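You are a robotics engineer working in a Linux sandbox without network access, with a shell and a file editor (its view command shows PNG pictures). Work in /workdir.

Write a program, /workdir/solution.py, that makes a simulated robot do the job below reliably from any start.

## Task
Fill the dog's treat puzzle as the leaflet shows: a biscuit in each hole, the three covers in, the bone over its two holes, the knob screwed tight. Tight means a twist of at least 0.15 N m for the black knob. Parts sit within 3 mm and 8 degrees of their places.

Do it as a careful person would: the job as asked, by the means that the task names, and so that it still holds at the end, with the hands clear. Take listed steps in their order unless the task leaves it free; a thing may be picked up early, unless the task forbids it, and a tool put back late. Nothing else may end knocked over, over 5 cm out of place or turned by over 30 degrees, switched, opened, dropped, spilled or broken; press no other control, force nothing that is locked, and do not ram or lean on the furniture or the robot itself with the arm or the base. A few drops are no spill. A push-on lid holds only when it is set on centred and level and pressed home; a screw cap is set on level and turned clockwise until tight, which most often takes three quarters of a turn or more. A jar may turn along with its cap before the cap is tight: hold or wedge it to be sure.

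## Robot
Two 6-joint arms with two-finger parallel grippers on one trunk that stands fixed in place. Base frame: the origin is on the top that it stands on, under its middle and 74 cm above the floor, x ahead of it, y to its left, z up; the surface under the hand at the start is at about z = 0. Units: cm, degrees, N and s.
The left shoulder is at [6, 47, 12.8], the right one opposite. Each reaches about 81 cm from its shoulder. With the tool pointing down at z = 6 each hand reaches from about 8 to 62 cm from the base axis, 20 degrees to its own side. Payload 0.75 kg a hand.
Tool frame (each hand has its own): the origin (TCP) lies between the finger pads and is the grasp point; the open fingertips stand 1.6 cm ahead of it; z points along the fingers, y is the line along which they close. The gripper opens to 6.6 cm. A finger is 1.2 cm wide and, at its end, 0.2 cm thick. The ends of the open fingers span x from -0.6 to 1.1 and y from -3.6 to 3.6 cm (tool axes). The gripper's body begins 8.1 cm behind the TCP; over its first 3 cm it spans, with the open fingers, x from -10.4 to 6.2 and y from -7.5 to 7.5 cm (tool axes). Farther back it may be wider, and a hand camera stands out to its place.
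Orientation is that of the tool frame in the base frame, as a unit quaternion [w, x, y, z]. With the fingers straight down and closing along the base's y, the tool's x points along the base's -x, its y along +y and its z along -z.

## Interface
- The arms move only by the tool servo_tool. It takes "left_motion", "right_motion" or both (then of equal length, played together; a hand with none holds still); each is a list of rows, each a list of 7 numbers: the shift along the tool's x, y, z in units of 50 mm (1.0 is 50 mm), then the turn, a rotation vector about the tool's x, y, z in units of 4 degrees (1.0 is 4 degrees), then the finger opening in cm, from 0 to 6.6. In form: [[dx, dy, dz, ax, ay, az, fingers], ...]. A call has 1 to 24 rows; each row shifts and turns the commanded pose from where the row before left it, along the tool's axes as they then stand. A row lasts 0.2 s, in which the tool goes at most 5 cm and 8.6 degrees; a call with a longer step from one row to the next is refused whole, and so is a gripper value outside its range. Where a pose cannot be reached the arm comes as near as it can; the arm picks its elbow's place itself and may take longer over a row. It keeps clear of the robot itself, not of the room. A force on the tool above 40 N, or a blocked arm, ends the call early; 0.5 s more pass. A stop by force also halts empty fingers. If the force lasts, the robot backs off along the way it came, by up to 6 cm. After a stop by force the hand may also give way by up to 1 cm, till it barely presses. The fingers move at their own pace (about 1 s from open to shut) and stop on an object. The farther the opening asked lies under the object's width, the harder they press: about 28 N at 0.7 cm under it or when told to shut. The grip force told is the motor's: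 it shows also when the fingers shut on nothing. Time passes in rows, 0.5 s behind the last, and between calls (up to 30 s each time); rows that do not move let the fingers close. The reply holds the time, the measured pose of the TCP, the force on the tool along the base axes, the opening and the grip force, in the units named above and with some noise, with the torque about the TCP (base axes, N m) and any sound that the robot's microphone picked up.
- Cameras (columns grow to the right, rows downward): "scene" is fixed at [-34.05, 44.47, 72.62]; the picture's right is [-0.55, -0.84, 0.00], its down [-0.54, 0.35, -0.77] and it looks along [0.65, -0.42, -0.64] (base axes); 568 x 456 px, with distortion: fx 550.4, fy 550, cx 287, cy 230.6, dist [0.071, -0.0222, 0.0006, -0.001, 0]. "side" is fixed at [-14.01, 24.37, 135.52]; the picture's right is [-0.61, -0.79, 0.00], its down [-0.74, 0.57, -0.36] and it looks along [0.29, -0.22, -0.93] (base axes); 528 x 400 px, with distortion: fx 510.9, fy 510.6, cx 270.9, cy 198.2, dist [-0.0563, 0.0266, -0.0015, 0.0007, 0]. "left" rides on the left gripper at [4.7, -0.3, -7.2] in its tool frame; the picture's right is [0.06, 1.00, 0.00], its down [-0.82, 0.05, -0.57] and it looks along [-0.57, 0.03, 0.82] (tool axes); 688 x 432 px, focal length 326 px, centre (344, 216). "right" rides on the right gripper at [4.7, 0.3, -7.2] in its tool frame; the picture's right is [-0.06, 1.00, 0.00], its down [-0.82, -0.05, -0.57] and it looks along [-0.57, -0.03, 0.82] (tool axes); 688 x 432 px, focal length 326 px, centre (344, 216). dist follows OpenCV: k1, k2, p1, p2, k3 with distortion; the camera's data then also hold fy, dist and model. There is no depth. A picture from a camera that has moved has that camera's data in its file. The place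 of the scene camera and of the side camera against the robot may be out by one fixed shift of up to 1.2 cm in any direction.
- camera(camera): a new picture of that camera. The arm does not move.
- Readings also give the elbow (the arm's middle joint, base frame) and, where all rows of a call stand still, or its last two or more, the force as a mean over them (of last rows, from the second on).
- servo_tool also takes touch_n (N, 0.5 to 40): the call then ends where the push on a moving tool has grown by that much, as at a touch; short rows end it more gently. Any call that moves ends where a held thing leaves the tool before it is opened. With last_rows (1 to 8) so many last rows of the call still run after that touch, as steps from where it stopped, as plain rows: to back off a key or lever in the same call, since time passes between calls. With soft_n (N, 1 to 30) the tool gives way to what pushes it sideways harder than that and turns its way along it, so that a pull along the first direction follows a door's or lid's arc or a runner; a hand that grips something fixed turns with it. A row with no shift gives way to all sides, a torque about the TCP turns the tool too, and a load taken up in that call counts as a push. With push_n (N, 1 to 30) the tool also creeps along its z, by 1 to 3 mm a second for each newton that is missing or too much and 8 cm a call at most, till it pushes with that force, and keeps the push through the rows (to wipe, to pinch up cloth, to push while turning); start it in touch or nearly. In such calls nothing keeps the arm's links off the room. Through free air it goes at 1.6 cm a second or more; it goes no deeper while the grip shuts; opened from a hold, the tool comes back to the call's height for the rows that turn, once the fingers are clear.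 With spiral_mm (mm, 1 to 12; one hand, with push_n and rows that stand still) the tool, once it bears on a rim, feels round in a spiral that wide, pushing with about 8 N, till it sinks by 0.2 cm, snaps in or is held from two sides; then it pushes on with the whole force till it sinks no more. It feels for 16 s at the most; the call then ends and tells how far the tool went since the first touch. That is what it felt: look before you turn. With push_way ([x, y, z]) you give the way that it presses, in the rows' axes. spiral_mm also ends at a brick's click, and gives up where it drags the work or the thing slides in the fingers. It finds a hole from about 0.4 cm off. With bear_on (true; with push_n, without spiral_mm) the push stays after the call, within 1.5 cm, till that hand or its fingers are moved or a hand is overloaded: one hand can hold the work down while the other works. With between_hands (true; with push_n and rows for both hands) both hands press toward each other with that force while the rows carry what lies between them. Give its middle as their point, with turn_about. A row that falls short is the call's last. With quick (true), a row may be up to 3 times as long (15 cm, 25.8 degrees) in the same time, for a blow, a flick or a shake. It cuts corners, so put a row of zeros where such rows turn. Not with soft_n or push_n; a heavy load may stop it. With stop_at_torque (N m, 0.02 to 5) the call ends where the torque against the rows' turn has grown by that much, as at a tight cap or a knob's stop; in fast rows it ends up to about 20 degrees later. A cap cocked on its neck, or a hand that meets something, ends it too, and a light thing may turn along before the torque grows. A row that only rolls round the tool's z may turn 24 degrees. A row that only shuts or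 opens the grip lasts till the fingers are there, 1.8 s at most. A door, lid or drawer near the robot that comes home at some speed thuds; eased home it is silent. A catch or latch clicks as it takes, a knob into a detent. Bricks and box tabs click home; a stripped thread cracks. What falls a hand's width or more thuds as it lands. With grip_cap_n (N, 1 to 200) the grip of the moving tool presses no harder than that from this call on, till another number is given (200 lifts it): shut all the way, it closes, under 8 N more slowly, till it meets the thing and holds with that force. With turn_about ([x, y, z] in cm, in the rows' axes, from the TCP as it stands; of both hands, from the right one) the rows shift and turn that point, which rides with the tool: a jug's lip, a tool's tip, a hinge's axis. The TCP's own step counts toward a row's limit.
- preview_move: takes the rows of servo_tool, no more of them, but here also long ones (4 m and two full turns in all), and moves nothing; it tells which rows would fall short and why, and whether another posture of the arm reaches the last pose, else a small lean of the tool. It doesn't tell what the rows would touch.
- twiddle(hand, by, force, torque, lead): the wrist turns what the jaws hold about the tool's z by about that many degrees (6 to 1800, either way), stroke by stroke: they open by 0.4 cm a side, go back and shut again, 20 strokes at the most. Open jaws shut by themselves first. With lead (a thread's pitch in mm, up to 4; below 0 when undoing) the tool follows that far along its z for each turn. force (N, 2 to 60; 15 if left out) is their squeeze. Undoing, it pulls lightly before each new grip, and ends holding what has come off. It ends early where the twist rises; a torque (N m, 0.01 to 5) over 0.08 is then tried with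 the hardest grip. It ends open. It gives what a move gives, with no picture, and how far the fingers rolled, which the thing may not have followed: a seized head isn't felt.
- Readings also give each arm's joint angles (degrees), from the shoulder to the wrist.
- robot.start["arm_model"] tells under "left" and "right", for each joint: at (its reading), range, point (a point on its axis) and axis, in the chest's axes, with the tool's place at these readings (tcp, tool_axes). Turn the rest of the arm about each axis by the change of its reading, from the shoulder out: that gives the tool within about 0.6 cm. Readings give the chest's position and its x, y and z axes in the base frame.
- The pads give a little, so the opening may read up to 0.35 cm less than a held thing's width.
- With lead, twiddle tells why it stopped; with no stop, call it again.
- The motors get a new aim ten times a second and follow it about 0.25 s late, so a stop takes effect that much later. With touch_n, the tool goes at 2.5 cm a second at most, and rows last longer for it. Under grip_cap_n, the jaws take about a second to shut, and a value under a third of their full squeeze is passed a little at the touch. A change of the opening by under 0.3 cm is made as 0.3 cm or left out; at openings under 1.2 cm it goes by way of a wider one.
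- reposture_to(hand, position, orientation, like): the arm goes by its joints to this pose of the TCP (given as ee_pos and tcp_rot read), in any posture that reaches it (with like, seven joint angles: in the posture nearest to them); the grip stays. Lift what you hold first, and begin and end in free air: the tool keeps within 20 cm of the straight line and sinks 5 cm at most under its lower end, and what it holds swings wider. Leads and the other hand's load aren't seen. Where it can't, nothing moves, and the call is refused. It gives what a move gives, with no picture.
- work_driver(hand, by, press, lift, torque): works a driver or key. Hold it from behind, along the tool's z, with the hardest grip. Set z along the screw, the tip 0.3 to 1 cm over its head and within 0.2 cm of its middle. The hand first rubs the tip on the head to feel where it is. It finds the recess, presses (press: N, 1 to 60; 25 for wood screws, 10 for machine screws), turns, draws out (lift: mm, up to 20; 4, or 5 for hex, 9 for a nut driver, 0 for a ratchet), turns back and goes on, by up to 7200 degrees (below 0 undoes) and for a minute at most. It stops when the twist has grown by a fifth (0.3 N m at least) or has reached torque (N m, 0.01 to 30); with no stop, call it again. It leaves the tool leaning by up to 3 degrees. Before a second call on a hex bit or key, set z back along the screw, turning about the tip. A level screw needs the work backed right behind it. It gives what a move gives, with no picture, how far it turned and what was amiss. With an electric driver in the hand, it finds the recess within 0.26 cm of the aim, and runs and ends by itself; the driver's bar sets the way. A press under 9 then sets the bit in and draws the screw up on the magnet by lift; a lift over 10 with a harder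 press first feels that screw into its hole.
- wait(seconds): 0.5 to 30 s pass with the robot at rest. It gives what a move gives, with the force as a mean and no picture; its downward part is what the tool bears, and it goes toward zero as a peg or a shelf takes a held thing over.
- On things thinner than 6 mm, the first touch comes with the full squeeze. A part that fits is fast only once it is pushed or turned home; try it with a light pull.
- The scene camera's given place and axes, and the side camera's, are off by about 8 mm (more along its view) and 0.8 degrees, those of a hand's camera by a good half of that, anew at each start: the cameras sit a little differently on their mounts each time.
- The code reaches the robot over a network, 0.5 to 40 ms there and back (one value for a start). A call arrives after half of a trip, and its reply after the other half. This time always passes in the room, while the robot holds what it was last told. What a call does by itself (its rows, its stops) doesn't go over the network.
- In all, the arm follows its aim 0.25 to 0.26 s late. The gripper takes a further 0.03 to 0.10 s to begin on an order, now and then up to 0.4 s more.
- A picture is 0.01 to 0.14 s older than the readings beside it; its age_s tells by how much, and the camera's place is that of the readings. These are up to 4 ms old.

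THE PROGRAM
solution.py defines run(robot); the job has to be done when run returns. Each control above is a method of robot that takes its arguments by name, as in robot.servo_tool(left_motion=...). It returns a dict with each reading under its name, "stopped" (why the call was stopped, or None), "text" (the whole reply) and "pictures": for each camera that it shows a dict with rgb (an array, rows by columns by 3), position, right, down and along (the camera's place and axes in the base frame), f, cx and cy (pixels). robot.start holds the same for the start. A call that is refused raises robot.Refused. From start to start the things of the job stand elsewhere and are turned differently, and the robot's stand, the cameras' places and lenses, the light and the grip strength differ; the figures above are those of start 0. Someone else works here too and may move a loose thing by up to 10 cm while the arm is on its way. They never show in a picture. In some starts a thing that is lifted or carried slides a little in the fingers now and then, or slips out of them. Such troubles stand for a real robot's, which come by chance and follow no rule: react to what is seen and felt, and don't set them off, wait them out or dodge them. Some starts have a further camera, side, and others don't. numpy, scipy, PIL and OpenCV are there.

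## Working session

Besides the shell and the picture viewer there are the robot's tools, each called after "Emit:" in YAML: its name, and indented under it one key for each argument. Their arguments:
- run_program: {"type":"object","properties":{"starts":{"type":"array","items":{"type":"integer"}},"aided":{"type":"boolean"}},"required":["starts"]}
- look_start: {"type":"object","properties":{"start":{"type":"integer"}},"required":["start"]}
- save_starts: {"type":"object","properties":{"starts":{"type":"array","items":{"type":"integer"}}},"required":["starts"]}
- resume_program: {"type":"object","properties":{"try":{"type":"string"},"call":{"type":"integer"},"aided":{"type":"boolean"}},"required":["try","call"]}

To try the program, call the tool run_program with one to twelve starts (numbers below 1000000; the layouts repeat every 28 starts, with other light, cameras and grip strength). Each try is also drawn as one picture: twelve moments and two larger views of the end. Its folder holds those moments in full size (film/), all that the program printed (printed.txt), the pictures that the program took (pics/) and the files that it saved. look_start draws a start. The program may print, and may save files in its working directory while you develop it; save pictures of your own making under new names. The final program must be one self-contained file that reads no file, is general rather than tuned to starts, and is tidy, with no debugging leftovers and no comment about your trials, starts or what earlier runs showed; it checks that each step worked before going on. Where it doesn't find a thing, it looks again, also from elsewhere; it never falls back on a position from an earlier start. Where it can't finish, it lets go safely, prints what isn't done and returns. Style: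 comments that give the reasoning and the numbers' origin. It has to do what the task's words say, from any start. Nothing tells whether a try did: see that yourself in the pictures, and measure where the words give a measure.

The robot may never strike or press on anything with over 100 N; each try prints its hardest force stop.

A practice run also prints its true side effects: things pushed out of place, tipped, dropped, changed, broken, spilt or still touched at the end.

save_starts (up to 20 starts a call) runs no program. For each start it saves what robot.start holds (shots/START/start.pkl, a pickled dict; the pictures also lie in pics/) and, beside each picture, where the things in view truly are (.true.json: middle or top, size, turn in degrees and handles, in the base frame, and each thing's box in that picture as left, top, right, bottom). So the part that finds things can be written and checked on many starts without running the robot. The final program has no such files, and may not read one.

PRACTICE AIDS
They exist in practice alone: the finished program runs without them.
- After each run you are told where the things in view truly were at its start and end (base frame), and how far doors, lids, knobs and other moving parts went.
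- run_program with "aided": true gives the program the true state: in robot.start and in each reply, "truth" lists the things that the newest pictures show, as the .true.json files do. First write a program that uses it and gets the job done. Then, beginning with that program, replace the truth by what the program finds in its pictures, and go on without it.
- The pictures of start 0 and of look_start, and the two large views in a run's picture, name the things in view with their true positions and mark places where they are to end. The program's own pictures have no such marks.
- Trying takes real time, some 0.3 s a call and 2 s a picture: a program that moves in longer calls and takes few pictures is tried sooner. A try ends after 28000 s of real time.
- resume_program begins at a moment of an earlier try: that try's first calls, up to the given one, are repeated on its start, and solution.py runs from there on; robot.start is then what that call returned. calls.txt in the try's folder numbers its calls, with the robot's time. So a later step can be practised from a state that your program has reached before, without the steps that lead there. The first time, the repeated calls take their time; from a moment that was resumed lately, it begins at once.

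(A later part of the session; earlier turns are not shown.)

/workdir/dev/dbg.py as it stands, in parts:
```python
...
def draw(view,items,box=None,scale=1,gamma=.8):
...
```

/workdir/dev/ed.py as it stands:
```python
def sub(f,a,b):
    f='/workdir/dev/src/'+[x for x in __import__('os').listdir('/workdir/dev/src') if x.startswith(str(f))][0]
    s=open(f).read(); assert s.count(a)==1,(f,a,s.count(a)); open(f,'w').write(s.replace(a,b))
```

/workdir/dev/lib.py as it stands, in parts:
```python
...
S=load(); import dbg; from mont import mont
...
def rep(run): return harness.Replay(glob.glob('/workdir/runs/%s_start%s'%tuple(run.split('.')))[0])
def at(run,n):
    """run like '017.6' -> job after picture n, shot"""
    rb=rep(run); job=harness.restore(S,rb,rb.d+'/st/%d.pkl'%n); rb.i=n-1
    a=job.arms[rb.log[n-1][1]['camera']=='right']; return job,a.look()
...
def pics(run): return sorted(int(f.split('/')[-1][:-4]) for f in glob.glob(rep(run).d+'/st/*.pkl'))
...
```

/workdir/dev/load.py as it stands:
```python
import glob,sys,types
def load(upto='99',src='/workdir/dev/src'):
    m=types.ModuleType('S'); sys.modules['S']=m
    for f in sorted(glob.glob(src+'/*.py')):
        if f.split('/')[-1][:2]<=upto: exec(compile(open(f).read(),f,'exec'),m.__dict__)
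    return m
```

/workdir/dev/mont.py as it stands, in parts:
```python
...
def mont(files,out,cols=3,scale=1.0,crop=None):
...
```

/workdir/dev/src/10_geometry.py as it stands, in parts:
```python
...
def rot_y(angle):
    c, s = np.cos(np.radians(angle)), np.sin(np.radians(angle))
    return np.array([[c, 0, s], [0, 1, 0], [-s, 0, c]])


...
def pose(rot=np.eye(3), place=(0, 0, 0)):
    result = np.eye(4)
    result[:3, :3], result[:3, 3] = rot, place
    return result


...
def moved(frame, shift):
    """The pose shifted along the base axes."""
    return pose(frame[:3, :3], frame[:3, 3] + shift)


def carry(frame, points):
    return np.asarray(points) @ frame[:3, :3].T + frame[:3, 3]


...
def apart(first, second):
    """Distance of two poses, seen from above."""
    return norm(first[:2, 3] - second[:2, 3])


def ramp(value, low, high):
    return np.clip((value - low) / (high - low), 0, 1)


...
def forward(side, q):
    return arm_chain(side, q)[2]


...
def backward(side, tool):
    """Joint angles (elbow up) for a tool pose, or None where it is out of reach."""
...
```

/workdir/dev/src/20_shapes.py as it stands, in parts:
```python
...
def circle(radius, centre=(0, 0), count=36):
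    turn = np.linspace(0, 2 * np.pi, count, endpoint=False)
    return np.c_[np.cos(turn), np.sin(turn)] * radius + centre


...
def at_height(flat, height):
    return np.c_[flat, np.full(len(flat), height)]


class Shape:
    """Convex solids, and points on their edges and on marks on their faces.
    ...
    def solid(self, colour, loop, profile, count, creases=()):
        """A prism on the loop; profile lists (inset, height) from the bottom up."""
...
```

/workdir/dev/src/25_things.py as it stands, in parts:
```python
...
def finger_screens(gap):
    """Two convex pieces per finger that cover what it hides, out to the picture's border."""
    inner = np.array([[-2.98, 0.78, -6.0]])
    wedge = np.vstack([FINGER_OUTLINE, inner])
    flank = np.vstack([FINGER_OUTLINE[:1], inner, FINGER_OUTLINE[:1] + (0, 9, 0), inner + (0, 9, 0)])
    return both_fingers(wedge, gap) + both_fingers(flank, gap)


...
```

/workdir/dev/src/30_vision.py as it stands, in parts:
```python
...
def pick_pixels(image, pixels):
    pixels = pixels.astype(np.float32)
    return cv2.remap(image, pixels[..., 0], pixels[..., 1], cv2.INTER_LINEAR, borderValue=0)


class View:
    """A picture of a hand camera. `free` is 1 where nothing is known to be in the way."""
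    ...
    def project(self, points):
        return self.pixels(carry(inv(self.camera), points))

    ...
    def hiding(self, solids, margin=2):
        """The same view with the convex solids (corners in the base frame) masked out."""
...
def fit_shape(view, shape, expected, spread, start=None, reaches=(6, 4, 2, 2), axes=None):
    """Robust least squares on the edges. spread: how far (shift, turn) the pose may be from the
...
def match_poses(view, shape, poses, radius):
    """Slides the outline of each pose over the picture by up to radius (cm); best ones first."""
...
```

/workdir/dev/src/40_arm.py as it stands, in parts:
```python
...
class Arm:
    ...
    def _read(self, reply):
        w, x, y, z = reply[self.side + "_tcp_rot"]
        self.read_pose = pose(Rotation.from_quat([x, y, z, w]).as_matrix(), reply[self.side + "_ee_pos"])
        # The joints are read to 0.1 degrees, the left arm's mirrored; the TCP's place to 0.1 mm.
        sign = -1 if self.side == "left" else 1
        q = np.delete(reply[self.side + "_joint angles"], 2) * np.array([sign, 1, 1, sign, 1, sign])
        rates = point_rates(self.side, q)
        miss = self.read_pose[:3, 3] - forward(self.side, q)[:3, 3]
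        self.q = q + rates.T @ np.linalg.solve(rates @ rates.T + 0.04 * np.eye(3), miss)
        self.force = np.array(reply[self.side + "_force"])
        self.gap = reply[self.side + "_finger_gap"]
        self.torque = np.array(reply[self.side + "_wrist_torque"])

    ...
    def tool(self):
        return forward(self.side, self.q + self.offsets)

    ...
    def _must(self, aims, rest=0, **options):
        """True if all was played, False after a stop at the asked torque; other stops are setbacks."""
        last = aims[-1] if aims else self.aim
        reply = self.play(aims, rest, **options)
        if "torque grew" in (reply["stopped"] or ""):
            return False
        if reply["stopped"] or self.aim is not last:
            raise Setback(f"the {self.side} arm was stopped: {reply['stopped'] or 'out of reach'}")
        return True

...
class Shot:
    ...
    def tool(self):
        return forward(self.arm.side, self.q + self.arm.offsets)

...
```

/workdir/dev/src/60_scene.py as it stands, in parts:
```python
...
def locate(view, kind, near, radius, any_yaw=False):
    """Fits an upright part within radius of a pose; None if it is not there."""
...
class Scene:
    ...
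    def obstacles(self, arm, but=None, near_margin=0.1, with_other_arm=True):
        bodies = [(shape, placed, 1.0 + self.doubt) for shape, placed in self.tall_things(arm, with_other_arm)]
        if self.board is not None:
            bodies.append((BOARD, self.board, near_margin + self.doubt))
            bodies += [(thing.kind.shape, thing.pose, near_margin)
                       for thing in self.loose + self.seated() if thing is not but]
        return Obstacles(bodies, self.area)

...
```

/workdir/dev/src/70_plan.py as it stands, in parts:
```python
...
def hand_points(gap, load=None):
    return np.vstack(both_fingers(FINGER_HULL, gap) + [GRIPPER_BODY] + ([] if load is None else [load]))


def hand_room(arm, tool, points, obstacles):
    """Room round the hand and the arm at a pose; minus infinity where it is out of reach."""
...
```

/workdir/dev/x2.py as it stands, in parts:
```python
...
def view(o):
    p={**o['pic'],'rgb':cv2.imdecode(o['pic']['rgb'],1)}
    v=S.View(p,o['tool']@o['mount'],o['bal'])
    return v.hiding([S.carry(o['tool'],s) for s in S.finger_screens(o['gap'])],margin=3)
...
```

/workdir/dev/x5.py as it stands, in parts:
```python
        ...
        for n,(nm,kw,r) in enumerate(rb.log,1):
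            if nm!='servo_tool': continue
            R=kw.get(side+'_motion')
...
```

View /workdir/view/m1.png

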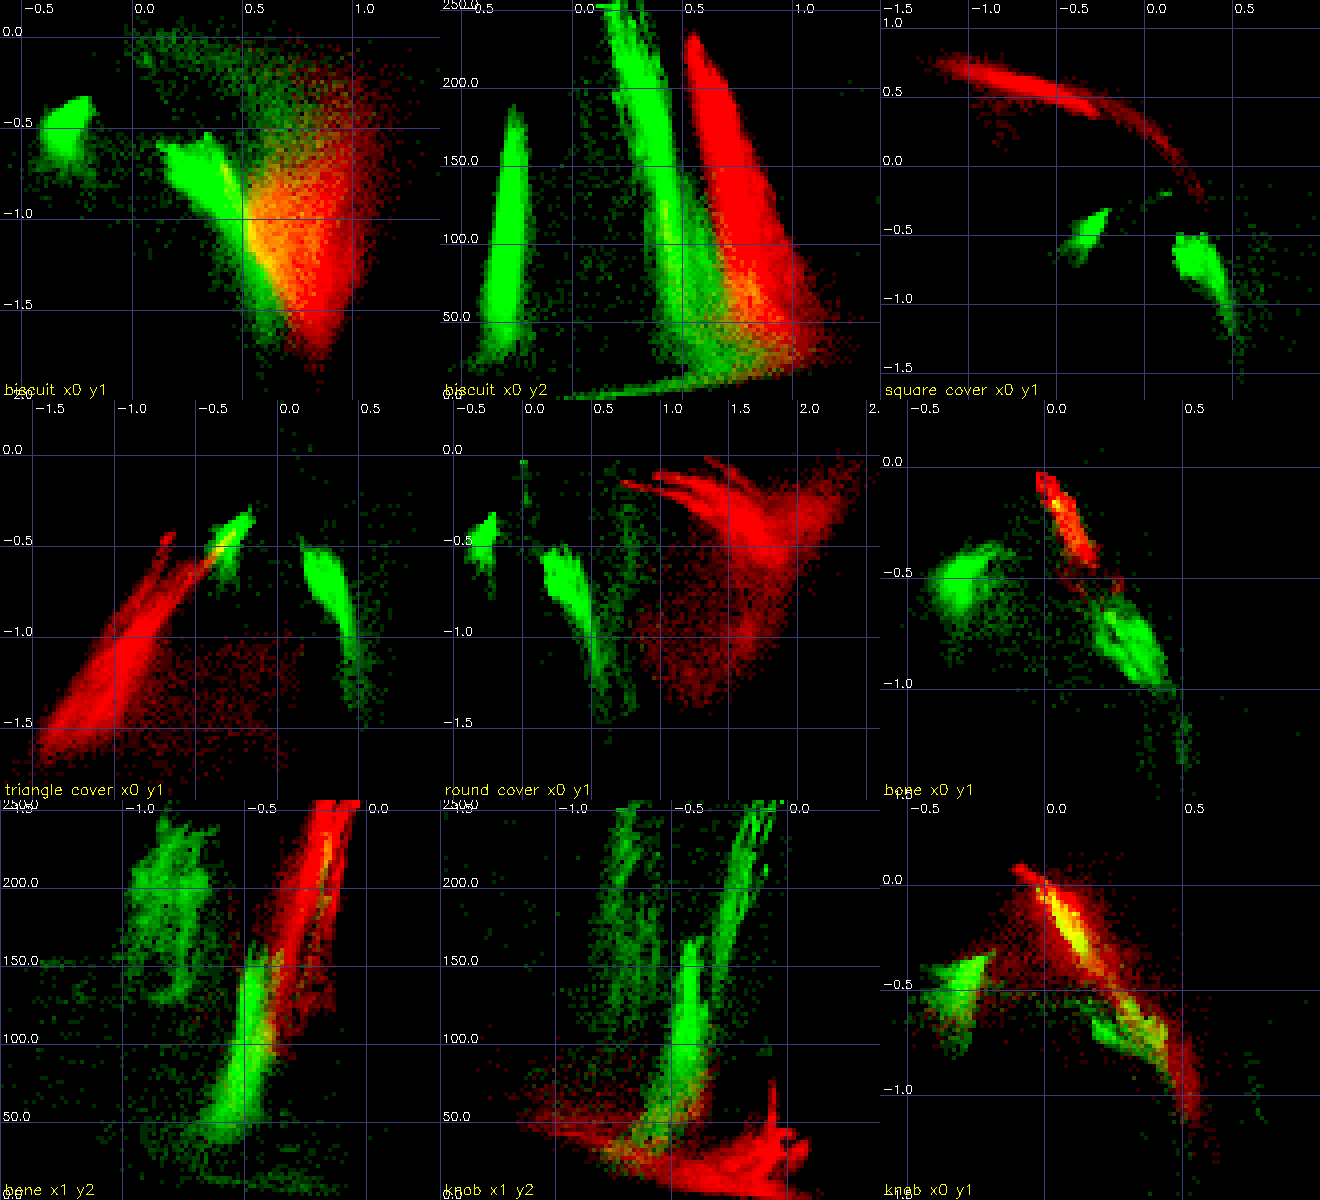

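```bash
cd /workdir/dev; export OMP_NUM_THREADS=1; cp -r src src_old; cat > x7.py <<'E'
from x2 import *
K={k.name:k for k in S.KINDS}
import collections
R=collections.defaultdict(list)
for o in D:
    if o['kind']!='biscuit' or (o['run']=='018.5' and 88<o['n']<125) or (o['run'],o['n']) in (('018.8',55),('018.8',59)): continue
    v=view(o); rgb=v.shade**2-2; lg=np.log(rgb+8); red=lg[...,0]-lg[...,1]; br=rgb.max(2)
    p=v.project(S.carry(o['pose'],S.at_height(S.circle(.95),1.5)))[None]
    r,b=S.pick_pixels(red,p)[0],S.pick_pixels(br,p)[0]
    R[o['run'],o['hold'] is None].append((np.median(r),np.median(b),np.median(r+.0015*b)))
for k,v in sorted(R.items()): v=np.array(v); print(k,len(v),'red',v[:,0].min().round(2),v[:,0].max().round(2),'bright',v[:,1].min().round(),v[:,1].max().round(),'index',v[:,2].min().round(2),v[:,2].max().round(2))
E
python x7.py
```

```text
('018.0', False) 14 red 0.73 0.87 bright 55.0 115.0 index 0.9 0.96
('018.0', True) 10 red 0.71 0.79 bright 102.0 193.0 index 0.95 1.0
('018.2', False) 10 red 0.74 0.9 bright 57.0 112.0 index 0.92 0.99
('018.2', True) 10 red 0.62 0.88 bright 81.0 203.0 index 0.91 1.0
('018.3', False) 11 red 0.7 0.86 bright 65.0 132.0 index 0.89 0.96
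('018.3', True) 14 red 0.56 0.73 bright 142.0 228.0 index 0.89 0.95
('018.4', False) 11 red 0.75 0.86 bright 56.0 94.0 index 0.85 0.96
('018.4', True) 11 red 0.57 0.82 bright 87.0 205.0 index 0.87 0.95
('018.5', False) 6 red 0.72 0.75 bright 95.0 114.0 index 0.89 0.91
('018.5', True) 4 red 0.63 0.66 bright 160.0 176.0 index 0.89 0.9
('018.6', False) 10 red 0.7 0.79 bright 94.0 136.0 index 0.89 0.94
('018.6', True) 10 red 0.61 0.77 bright 122.0 187.0 index 0.89 0.95
('018.8', False) 14 red 0.76 0.93 bright 46.0 112.0 index 0.93 1.0
('018.8', True) 12 red 0.65 0.85 bright 87.0 205.0 index 0.95 0.99
('018.9', False) 13 red 0.67 0.97 bright 50.0 156.0 index 0.91 1.05
('018.9', True) 11 red 0.55 0.69 bright 182.0 226.0 index 0.88 0.97
```

```bash
cd /workdir/dev; export OMP_NUM_THREADS=1; python - <<'E'
from ed import sub
sub(30,'''    The logs of red and of blue over green hardly change with light and shade.
    Typical (red, blue): table (-0.3, -0.5), wood (0.2, -0.8), biscuit (0.7, -1.2),
    covers (1.8, -0.6), (-0.7, 0.6) and (-1.0, -1.2), bone and knob (0, -0.1).
''','''    The logs of red and of blue over green change little with light and shade. Typical
    (red, blue): table (-0.3, -0.5), wood (0.2, -0.8), biscuit (0.7, -1.2), covers (1.8, -0.6),
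    (-0.7, 0.6) and (-1.0, -1.2), bone and knob (0, -0.1). Faces that are lit by the board turn
    towards its colour, and wood in the shade reddens, though less than a biscuit as dark.
''')
sub(30,'''    grey = ramp(blue, -0.45, -0.28) * ramp(-abs(red), -0.25, -0.12)
''','''    off_table = ramp(red, -0.22, -0.08)
''')
sub(30,'''        "biscuit": ramp(red, 0.3, 0.55) * warm * ramp(-red, -1.5, -1.1),
        "red": ramp(red + 0.6 * blue, 0.15, 0.6),
        "blue": ramp(blue - 0.5 * red, 0.1, 0.55),
        "green": ramp(-red - 0.25 * blue, 0.5, 0.9) * ramp(-blue, 0.3, 0.6),
        "white": grey * ramp(bright, 70, 150),
        "black": np.maximum(ramp(-bright, -50, -25), grey * ramp(-bright, -130, -80)),
''','''        "biscuit": ramp(red + 0.0015 * bright, 0.68, 0.88) * warm * ramp(-red, -1.5, -1.1),
        "red": ramp(red + 0.25 * blue, 0.6, 1.0),
        "blue": 0.5 * ramp(blue, -0.42, -0.1) + 0.5 * ramp(blue - 0.5 * red, 0.1, 0.55),
        "green": ramp(-red - 0.6 * blue, 0.7, 1.1) * ramp(-blue, 0.2, 0.5),
        "white": off_table * ramp(blue, -0.6, -0.38) * ramp(-red, -0.4, -0.25) * ramp(bright, 60, 130),
        "black": np.maximum(ramp(-bright, -50, -25), off_table * ramp(-red, -0.7, -0.5) * ramp(-bright, -125, -75)),
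''')
sub(30,'''    step = ramp(slope, 0.1, 0.8)
    strength = np.where(edges["crease"][:, None], step * np.minimum(inside, outside) + np.maximum(inside - outside, 0),
                        inside - outside)
''','''    # A crease, or an outline before a like colour, shows by the step in shading alone.
    by_shading = np.where(edges["crease"], 1.0, np.where(edges["mark"], 0.0, 0.4))[:, None]
    strength = by_shading * ramp(slope, 0.1, 0.8) * np.minimum(inside, outside) + np.maximum(inside - outside, 0)
''')
sub(25,'''    """A 0.8 cm plate with a wooden handle; the fingers take the handle's 2.1 cm head."""
    shape = Shape().solid(colour, plate, [(0, 0), (0, 0.8)], 48, creases=(1,))
    shape.solid(None, circle(0.6, count=12), [(0, 0.8), (0, 1.95)], 0)
    shape.solid("wood", circle(1.05), [(0, 1.95), (0, 3.08), (0.3, 3.4)], 24, creases=(1, 2))
''','''    """A bevelled plate with a wooden handle; the fingers take the handle's 2.1 cm head."""
    shape = Shape().solid(colour, plate, [(0.08, 0), (0, 0.08), (0, 0.8), (0.1, 0.9)], 48, creases=(2,))
    shape.solid(None, circle(0.6, count=12), [(0, 0.9), (0, 1.92)], 0)
    shape.solid("wood", circle(1.05), [(0, 1.92), (0, 3.1), (0.3, 3.4)], 24, creases=(1, 2))
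''')
E
cat > x8.py <<'E'
import sys,pickle,numpy as np,cv2,collections
from load import load
S=load(src='/workdir/dev/'+sys.argv[1]); K={k.name:k for k in S.KINDS}
D=pickle.load(open('close018.pkl','rb')); R=collections.defaultdict(list); np.random.seed(0)
for o in D:
    if (o['run']=='018.5' and 88<o['n']<125) or (o['run'],o['n']) in (('018.8',55),('018.8',59)) or (o['run']=='018.9' and 280<o['n']<330): continue
    p={**o['pic'],'rgb':cv2.imdecode(o['pic']['rgb'],1)}; v=S.View(p,o['tool']@o['mount'],o['bal']).hiding([S.carry(o['tool'],s) for s in S.finger_screens(o['gap'])],margin=3); k=K[o['kind']]
    if o['hold'] is None:
        f=S.locate(v,k,S.moved(o['pose'],np.r_[np.random.uniform(-1,1,2),0]),2.0,True)
        R[k.name,'loose'].append((f.score,f.count,S.apart(f.pose,o['pose'])) if f else (0,0,9))
    else:
        T=o['tool']; sp=[.5,.08,.5,1.5,6,6 if k.period else 1.5]; piv=[T@S.pose(S.rot_y(a),S.PAD-S.rot_y(a)@S.PAD)@o['hold'] for a in (0,-12,12)]
        F=[S.fit_shape(v,k.shape,o['pose'],sp,s,axes=T[:3,:3]) for s in [o['pose']]+S.match_poses(v,k.shape,piv,.8)]
        f=max(F,key=lambda x:x.count+3*(x is F[0])); wrong=max([x.count for x in F if np.linalg.norm(x.pose[:3,3]-f.pose[:3,3])>.3],default=0)
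        R[k.name,'held'].append((f.score,wrong/max(f.count,1),S.apart(f.pose,o['pose'])))
for k,v in sorted(R.items()): v=np.array(v); print('%-22s'%' '.join(k),len(v),'score min %.2f p10 %.2f med %.2f'%tuple(np.percentile(v[:,0],(0,10,50))),'| count/rival min %.2f med %.2f max %.2f'%tuple(np.percentile(v[:,1],(0,50,100))),'| moved med %.3f max %.2f'%tuple(np.percentile(v[:,2],(50,100))))
E
python x8.py src_old > /tmp/a & python x8.py src > /tmp/b; wait; paste -d'\n' /tmp/a /tmp/b
```

```text
biscuit held           89 score min 0.62 p10 0.70 med 0.84 | count/rival min 0.00 med 0.00 max 1.10 | moved med 0.005 max 0.11
biscuit held           89 score min 0.76 p10 0.84 med 0.95 | count/rival min 0.00 med 0.00 max 1.00 | moved med 0.010 max 0.78
biscuit loose          82 score min 0.62 p10 0.71 med 0.84 | count/rival min 52.00 med 69.00 max 79.00 | moved med 0.002 max 0.07
biscuit loose          82 score min 0.61 p10 0.68 med 0.83 | count/rival min 51.00 med 68.00 max 78.00 | moved med 0.002 max 0.07
bone held              21 score min 0.72 p10 0.76 med 0.78 | count/rival min 0.00 med 0.00 max 0.42 | moved med 0.002 max 0.03
bone held              21 score min 0.72 p10 0.78 med 0.82 | count/rival min 0.00 med 0.00 max 0.43 | moved med 0.003 max 0.04
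bone loose             15 score min 0.88 p10 0.89 med 0.94 | count/rival min 94.00 med 99.00 max 102.00 | moved med 0.003 max 0.02
bone loose             15 score min 0.88 p10 0.94 med 0.96 | count/rival min 94.00 med 101.00 max 105.00 | moved med 0.002 max 0.01
knob held              16 score min 0.69 p10 0.70 med 0.74 | count/rival min 0.00 med 0.49 max 0.85 | moved med 0.006 max 0.01
knob held              16 score min 0.76 p10 0.81 med 0.89 | count/rival min 0.00 med 0.00 max 0.61 | moved med 0.012 max 0.04
knob loose             14 score min 0.71 p10 0.76 med 0.86 | count/rival min 65.00 med 77.50 max 89.00 | moved med 0.002 max 0.01
knob loose             14 score min 0.82 p10 0.82 med 0.91 | count/rival min 75.00 med 81.00 max 89.00 | moved med 0.003 max 0.02
round cover held       22 score min 0.75 p10 0.82 med 0.86 | count/rival min 0.00 med 0.00 max 0.56 | moved med 0.003 max 0.02
round cover held       22 score min 0.73 p10 0.76 med 0.85 | count/rival min 0.00 med 0.00 max 0.62 | moved med 0.007 max 0.06
round cover loose      14 score min 0.87 p10 0.89 med 0.90 | count/rival min 113.00 med 118.00 max 125.00 | moved med 0.003 max 0.01
round cover loose      14 score min 0.86 p10 0.88 med 0.91 | count/rival min 112.00 med 119.50 max 125.00 | moved med 0.005 max 0.04
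square cover held      15 score min 0.67 p10 0.68 med 0.74 | count/rival min 0.00 med 0.47 max 0.94 | moved med 0.003 max 0.19
square cover held      15 score min 0.71 p10 0.84 med 0.89 | count/rival min 0.30 med 0.43 max 0.77 | moved med 0.014 max 0.03
square cover loose     14 score min 0.79 p10 0.81 med 0.88 | count/rival min 87.00 med 116.00 max 134.00 | moved med 0.001 max 0.01
square cover loose     14 score min 0.82 p10 0.82 med 0.90 | count/rival min 88.00 med 117.00 max 136.00 | moved med 0.003 max 0.01
triangle cover held    21 score min 0.66 p10 0.68 med 0.73 | count/rival min 0.00 med 0.57 max 0.75 | moved med 0.003 max 0.18
triangle cover held    21 score min 0.78 p10 0.79 med 0.86 | count/rival min 0.00 med 0.52 max 0.67 | moved med 0.006 max 0.17
triangle cover loose   16 score min 0.83 p10 0.88 med 0.91 | count/rival min 86.00 med 118.00 max 125.00 | moved med 0.002 max 0.02
triangle cover loose   16 score min 0.82 p10 0.86 med 0.89 | count/rival min 82.00 med 117.00 max 127.00 | moved med 0.003 max 0.04
```

```bash
cd /workdir/dev; export OMP_NUM_THREADS=1; cat > x9.py <<'E'
from x2 import *
K={k.name:k for k in S.KINDS}; ims=[]
for o in D:
    if o['kind']!='biscuit' or o['hold'] is None or (o['run']=='018.5' and 88<o['n']<125) or (o['run'],o['n']) in (('018.8',55),('018.8',59)): continue
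    v=view(o); k=S.BISCUIT; T=o['tool']; sp=[.5,.08,.5,1.5,6,1.5]; piv=[T@S.pose(S.rot_y(a),S.PAD-S.rot_y(a)@S.PAD)@o['hold'] for a in (0,-12,12)]
    F=[S.fit_shape(v,k.shape,o['pose'],sp,s,axes=T[:3,:3]) for s in [o['pose']]+S.match_poses(v,k.shape,piv,.8)]
    far=[x for x in F if np.linalg.norm(x.pose[:3,3]-F[0].pose[:3,3])>.3 and x.count>.7*F[0].count]
    if far:
        print(o['run'],o['n'],[(x.count,round(x.score,2)) for x in F])
        if far[0].count>F[0].count:
            ims.append((dbg.draw(v,[(k.shape,far[0].pose)],85,3),'')); v.shade=np.sqrt(np.dstack([v.maps['biscuit']]*3)*255+2); ims.append((dbg.draw(v,[(k.shape,F[0].pose)],85,3),''))
mont(ims,'/workdir/view/m1.png',2,1)
E
python x9.py
```

```text
018.0 88 [(39, 0.83), (37, 0.74), (22, 0.54), (39, 0.83)]
018.8 88 [(20, 0.38), (15, 0.37), (29, 0.64), (41, 0.8)]Traceback (most recent call last):
  File "/workdir/dev/x9.py", line 12, in <module>
    mont(ims,'/workdir/view/m1.png',2,1)
    ~~~~^^^^^^^^^^^^^^^^^^^^^^^^^^^^^^^^
  File "/workdir/dev/mont.py", line 10, in mont
    H=max(i.shape[0] for i in ims); W=max(i.shape[1] for i in ims)
ValueError: max() iterable argument is empty
```

View /workdir/view/m1.png

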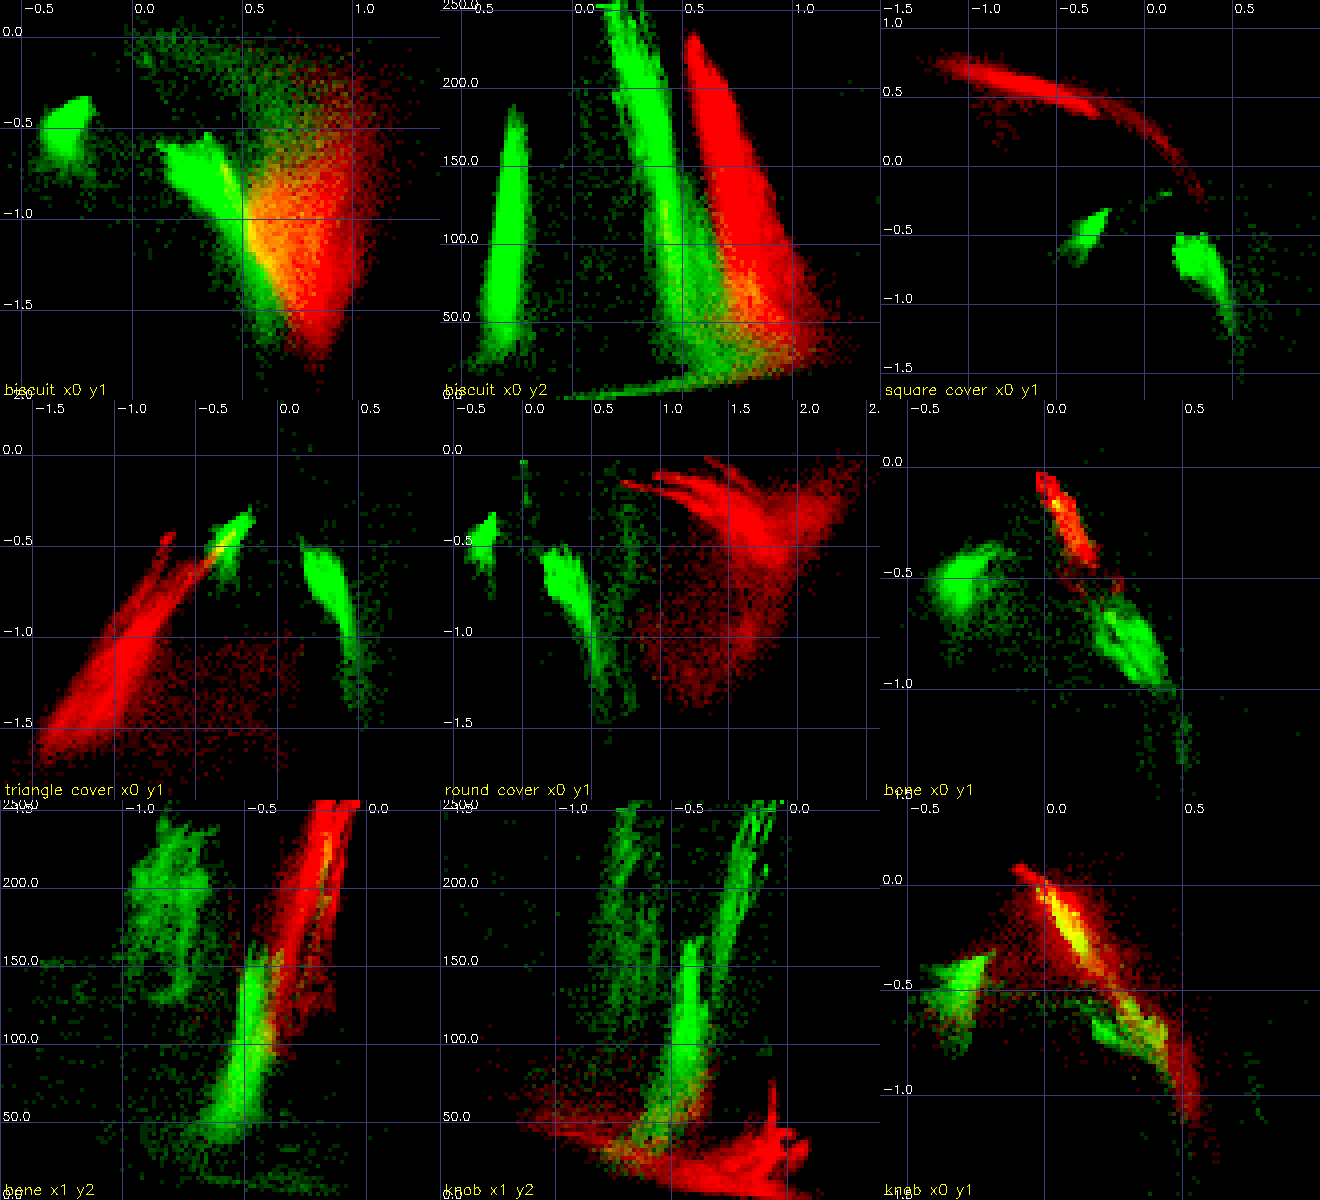

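```bash
cd /workdir/dev; export OMP_NUM_THREADS=1; python - <<'E'
from lib import *
for run in ('018.0','018.2','018.3','018.8'):
    rb=rep(run); L=rb.log; i=[n for n,(nm,kw,r) in enumerate(L) if 'torque grew' in (r.get('stopped') or '')]
    print(run,len(L),i); out=[]
    for n in range(i[-1]-12,len(L)-3):
        nm,kw,r=L[n]
        if nm!='servo_tool': continue
        side=[k for k in kw if 'motion' in k][0][:-7]; R=np.array(kw[side+'_motion']); t=R[:,5].sum()*4
        if abs(t)>1 and t>0: out.append('%d:%+.0f g%.1f %.2f q5=%.1f'%(n,t,r[side+'_finger_gap'],r[side+'_wrist_torque'][2],r[side+'_joint angles'][6]))
    print('  ',' | '.join(out))
E
grep -c grip_knob ../runs/018_start{0,2,3,8}/out.txt; grep grip_knob ../runs/018_start2/out.txt | cut -c1-120 | tail -12
```

```text
018.0 479 [455]
   448:+80 g3.1 0.07 q5=30.3 | 455:+80 g3.1 -0.21 q5=3.4 | 463:+8 g3.1 0.28 q5=-42.4 | 464:+7 g3.1 0.37 q5=-35.5 | 465:+7 g3.1 0.50 q5=-29.0 | 466:+6 g3.1 0.55 q5=-22.6 | 467:+6 g3.1 0.61 q5=-15.8 | 468:+7 g3.1 0.41 q5=-8.9 | 470:+5 g4.8 0.10 q5=-3.6 | 471:+5 g4.8 0.14 q5=1.4 | 472:+5 g4.8 0.10 q5=6.4 | 473:+5 g4.8 0.11 q5=11.4 | 474:+5 g4.8 0.09 q5=16.2 | 475:+5 g4.8 0.09 q5=21.1
018.2 445 [420]
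   410:+179 g3.1 0.11 q5=17.2 | 411:+141 g3.1 0.13 q5=158.5 | 420:+179 g3.0 -0.33 q5=-1.3 | 429:+8 g3.1 0.36 q5=-153.4 | 430:+7 g3.1 0.36 q5=-146.3 | 431:+7 g3.1 0.50 q5=-139.3 | 432:+7 g3.0 0.55 q5=-132.3 | 433:+7 g3.1 0.47 q5=-125.5 | 434:+7 g3.1 0.49 q5=-118.6 | 436:+5 g4.8 0.12 q5=-112.6 | 437:+5 g4.8 0.09 q5=-107.4 | 438:+5 g4.8 0.10 q5=-102.6 | 439:+5 g4.8 0.11 q5=-97.5 | 440:+5 g4.8 0.07 q5=-92.3 | 441:+5 g4.8 0.10 q5=-87.2
018.3 503 [478]
   466:+179 g3.1 0.07 q5=16.8 | 467:+141 g3.1 0.14 q5=158.5 | 478:+179 g3.1 -0.35 q5=-7.6 | 487:+7 g3.1 0.32 q5=-154.8 | 488:+7 g3.1 0.44 q5=-148.2 | 489:+6 g3.1 0.55 q5=-141.7 | 490:+6 g3.1 0.59 q5=-134.9 | 491:+7 g3.1 0.51 q5=-128.3 | 492:+7 g3.1 0.49 q5=-121.3 | 494:+5 g4.8 0.10 q5=-115.7 | 495:+5 g4.8 0.05 q5=-110.9 | 496:+5 g4.8 0.09 q5=-106.1 | 497:+5 g4.8 0.11 q5=-101.2 | 498:+5 g4.8 0.06 q5=-96.3 | 499:+5 g4.8 0.06 q5=-91.5
018.8 501 [473]
   462:+179 g3.1 0.16 q5=18.0 | 463:+141 g3.1 0.13 q5=159.5 | 472:+179 g3.1 0.15 q5=18.3 | 473:+141 g3.1 -0.35 q5=47.1 | 484:+8 g3.1 0.51 q5=-153.7 | 485:+6 g3.1 0.44 q5=-147.6 | 486:+6 g3.1 0.43 q5=-141.6 | 487:+6 g3.1 0.49 q5=-135.6 | 488:+6 g3.1 0.53 q5=-129.3 | 489:+6 g3.1 0.58 q5=-123.6 | 491:+4 g4.8 0.11 q5=-118.5 | 492:+4 g4.8 0.17 q5=-114.3 | 493:+4 g4.8 0.12 q5=-110.0 | 494:+4 g4.8 0.12 q5=-105.5 | 495:+5 g4.8 0.12 q5=-101.2 | 496:+4 g4.8 0.14 q5=-97.0
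../runs/018_start0/out.txt:11
../runs/018_start2/out.txt:8
../runs/018_start3/out.txt:8
../runs/018_start8/out.txt:8
#355    grip_knob R [34.72 -4.61 5.76|0.0 0.0] -> ([34.74 -4.60 5.78|0.0 0.0] 312.00) 
#368    grip_knob R [34.74 -4.60 5.67|0.0 0.0] -> ([34.70 -4.59 5.66|0.0 0.0] 320.00) 
#379    grip_knob R [34.70 -4.59 5.55|0.0 0.0] -> ([34.72 -4.59 5.55|0.0 0.0] 320.00) 
#388    grip_knob R [34.72 -4.59 5.43|0.0 0.0] -> ([34.71 -4.58 5.44|0.0 0.0] 320.00) 
#399    grip_knob R [34.71 -4.58 5.33|0.0 0.0] -> ([34.71 -4.61 5.30|0.0 0.0] 320.00) 
#410    grip_knob R [34.71 -4.61 5.19|0.0 0.0] -> ([34.70 -4.60 5.19|0.0 0.0] 320.00) 
#420    grip_knob R [34.70 -4.60 5.08|0.0 0.0] -> ([34.71 -4.60 5.09|0.0 0.0] 312.00) 
#429    grip_knob R [34.71 -4.60 5.09|0.0 0.0] -> ([34.72 -4.59 5.03|0.0 0.0] 320.00) 
```

```bash
cd /workdir/dev; export OMP_NUM_THREADS=1; cat > x10.py <<'E'
from lib import *
import pickle,time
d=pickle.load(open('shifts018.pkl','rb')); P=S.Arm.PLAY
d=[c for c in d if c['np']==1 and c['q0'][2]<60 and np.linalg.norm(c['goal']-c['t0'])<.65]
print(len(d))
for gain,it in ((1,40),(.5,80),(.3,120),('adapt',80)):
    R=[];t=time.time()
    for c in d:
        aim=c['aim0']; g=1 if gain=='adapt' else gain; last=None
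        for k in range(it):
            a=S.backward(c['side'],aim)
            if a is None: short_=np.ones(3); break
            after=np.clip(c['q0'],a-c['mid']-P,a-c['mid']+P); short_=c['goal']-S.forward(c['side'],after+c['off'])[:3,3]
            if np.linalg.norm(short_)<.01: break
            if gain=='adapt' and last is not None: g=g*.6 if short_@last<0 else min(g*1.15,1.5)
            last=short_; aim=S.moved(aim,g*short_)
        R.append((c['q0'][2],np.linalg.norm(short_),k,np.linalg.norm(aim[:3,3]-c['aim0'][:3,3])))
    R=np.array(R)
    print(gain,'t %.1f'%(time.time()-t),*['| q2 %d: n %d miss>.03 %.2f max %.2f it %.0f aimmax %.1f'%(lo,m.sum(),(R[m,1]>.03).mean(),R[m,1].max(),R[m,2].mean(),R[m,3].max()) for lo,hi in ((20,35),(35,45),(45,60)) for m in [(R[:,0]>lo)&(R[:,0]<hi)]])
E
python x10.py
```

```text
332
1 t 0.3 | q2 20: n 29 miss>.03 0.28 max 1.12 it 18 aimmax 1.1 | q2 35: n 109 miss>.03 0.16 max 0.47 it 13 aimmax 1.4 | q2 45: n 194 miss>.03 0.07 max 0.37 it 9 aimmax 1.7
0.5 t 0.4 | q2 20: n 29 miss>.03 0.00 max 0.01 it 16 aimmax 1.5 | q2 35: n 109 miss>.03 0.00 max 0.01 it 13 aimmax 1.4 | q2 45: n 194 miss>.03 0.00 max 0.01 it 14 aimmax 1.7
0.3 t 0.7 | q2 20: n 29 miss>.03 0.00 max 0.01 it 28 aimmax 1.5 | q2 35: n 109 miss>.03 0.00 max 0.01 it 22 aimmax 1.4 | q2 45: n 194 miss>.03 0.00 max 0.01 it 24 aimmax 1.7
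adapt t 0.2 | q2 20: n 29 miss>.03 0.00 max 0.01 it 9 aimmax 1.5 | q2 35: n 109 miss>.03 0.00 max 0.01 it 7 aimmax 1.4 | q2 45: n 194 miss>.03 0.00 max 0.01 it 7 aimmax 1.7
```

```bash
cd /workdir/dev; export OMP_NUM_THREADS=1; cat > x11.py <<'E'
from lib import *
import pickle
rows=pickle.load(open('lag018.pkl','rb')); R=[]
for c in rows:
    if not c['pure'] or c['still']: continue
    T=S.forward(c['side'],c['q']); T0=S.forward(c['side'],c['q']-c['dq']); dz=T[2,3]-T0[2,3]; r=np.linalg.norm(T[:2,3]-S.SHOULDER[c['side']][:2])
    if dz<-.15 and c['gap']>3.65 and c['gap']<4.9: R.append((r,c['F'][2],0))
    if dz>.5: R.append((r,c['F'][2],1))
R=np.array(R)
for up in (0,1):
  for lo,hi in ((10,25),(25,32),(32,40),(40,48),(48,55),(55,70)):
    m=(R[:,0]>lo)&(R[:,0]<hi)&(R[:,2]==up)
    if m.sum(): print(up,lo,hi,m.sum(),np.percentile(R[m,1],(0,10,50,90,100)))
E
python x11.py
```

```text
0 10 25 35 [-0.2   1.88  3.1   4.22  4.9 ]
0 25 32 37 [-0.4   2.38  3.2   3.84  4.4 ]
0 32 40 29 [0.9  2.48 3.4  4.02 4.5 ]
0 40 48 31 [-1.3  0.3  2.6  3.3  3.9]
0 48 55 39 [-1.4 -0.8  1.6  3.2  3.9]
0 55 70 28 [-0.8  -0.6   0.85  3.3   5.9 ]
1 10 25 13 [-6.3 -6.2 -5.2 -4.7 -4.1]
1 25 32 19 [-6.8  -6.   -5.4  -4.76 -4.5 ]
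1 32 40 29 [-6.6  -6.12 -5.1  -4.4  -3.8 ]
1 40 48 36 [-6.6  -5.5  -4.85 -4.1  -0.9 ]
1 48 55 34 [-5.4  -5.02 -3.45 -1.62 -0.3 ]
1 55 70 58 [-5.1  -4.   -2.8  -0.87  0.4 ]
```

```bash
cd /workdir/dev; export OMP_NUM_THREADS=1; python - <<'E'
from lib import *
for run in ('018.9','018.6','018.5'):
    rb=rep(run); L=rb.log; k=0
    for n,(nm,kw,r) in enumerate(L,1):
        ex=[l for l in r['text'].split('\n') if l and not l.startswith(harness.STD)]
        if (r.get('stopped') and 'torque' not in r['stopped']) or any('reach' in e or 'meet' in e for e in ex):
            side=[k for k in kw if 'motion' in k][0][:-7]; a=S.Arm(rb,side); a._read(r); k+=1
            if k<4: print(run,n,side,r['stopped'],[e[:200] for e in ex][:2],'q',a.q,'tcp',a.read_pose[:3,3],'elbow',r[side+'_elbow'])
    job,sh=at(run,pics(run)[-1]); print(run,k,'area',job.scene.area.ravel())
E
grep -h -m3 "refused" ../runs/018_start*/out.txt | cut -c1-260; sed -n 1,12p ../runs/018_start9/calls.txt | cut -c1-150; ls ../runs/018_start9 | head -20
```

```text
018.9 978 left None ["left hand out of reach, approached as far as the arm can: row 5 (row 5: the arm would meet the robot's body; short by 1.2 cm and 1.0 degrees)"] q [-91.82  17.07  64.2   -4.01  98.42  67.4 ] tcp [ 3.21  2.82 24.37] elbow [5.49, 32.48, 39.69]
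018.9 1012 right stopped in row 8 (right hand): the arm was blocked (upper arm on something outside); the commanded pose is now the measured one ['the right upper arm leant on something, up to 17 N', 'stopped in row 8 (right hand): the arm was blocked (upper arm on something outside); the commanded pose is now the measured one'] q [144.4  -47.42 118.35  -1.49 109.1   83.3 ] tcp [ -2.07 -40.62  27.32] elbow [20.71, -57.5, 37.51]
018.9 1122 right stopped in row 7 (right hand): the arm was blocked (upper arm on something outside); the commanded pose is now the measured one ['the right upper arm leant on something, up to 35 N', 'hardest press of base, trunk or arm so far: 34 N'] q [149.32 -54.19 122.95  -1.36 110.17  75.4 ] tcp [ -0.22 -42.8   26.09] elbow [23.9, -57.69, 35.2]
018.9 3 area [ -8. -61.  77.  70.]
018.6 0 area [ -8. -61.  76.  70.]
018.5 0 area [ -7. -55.  75.  62.]
1 3.8 s servo_tool
2 6.5 s servo_tool
3 9.6 s servo_tool
4 9.6 s camera
5 12.2 s servo_tool
6 12.2 s camera
7 16.1 s servo_tool
8 16.1 s camera
9 21.8 s servo_tool
10 22.6 s servo_tool
11 22.6 s camera
12 25.6 s servo_tool
calls.txt
ck
film
film.png
out.txt
pics
printed.txt
rec.pkl
solution.py
src
st
```

```bash
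cd /workdir/dev; export OMP_NUM_THREADS=1; python - <<'E'
from lib import *
run='018.9'; P=pics(run)
for n in (1012,1122):
    p=max(x for x in P if x<n); job,sh=at(run,p); a=job.arms[1]; rb=rep(run); ob=job.scene.obstacles(a,near_margin=.8); pts=S.hand_points(6.6)
    print('pic',p,sh.arm.side,'area',job.scene.area.ravel(),'q',a.q,'room',S.hand_room(a,a.tool,pts,ob))
    for k in range(p+1,n+1):
        r=rb.log[k-1]; a._read(r[2]); print(k,list(r[1])[0],len(list(r[1].values())[0]),a.q,a.tool[:3,3],S.hand_room(a,a.tool,pts,ob))
E
```

```text
pic 1011 right area [ -8. -61.  76.  70.] q [176.36 -60.76 120.73  -1.84 119.19  91.29] room -inf
1012 right_motion 19 [144.4  -47.42 118.35  -1.49 109.1   83.3 ] [ -1.98 -41.1   27.15] -3.161583619522119
pic 1121 right area [ -8. -61.  76.  70.] q [171.75 -61.41 121.3   -1.7  118.81  92.61] room -inf
1122 right_motion 24 [149.32 -54.19 122.95  -1.36 110.17  75.4 ] [ -0.12 -43.29  25.9 ] -2.708618438345326
```

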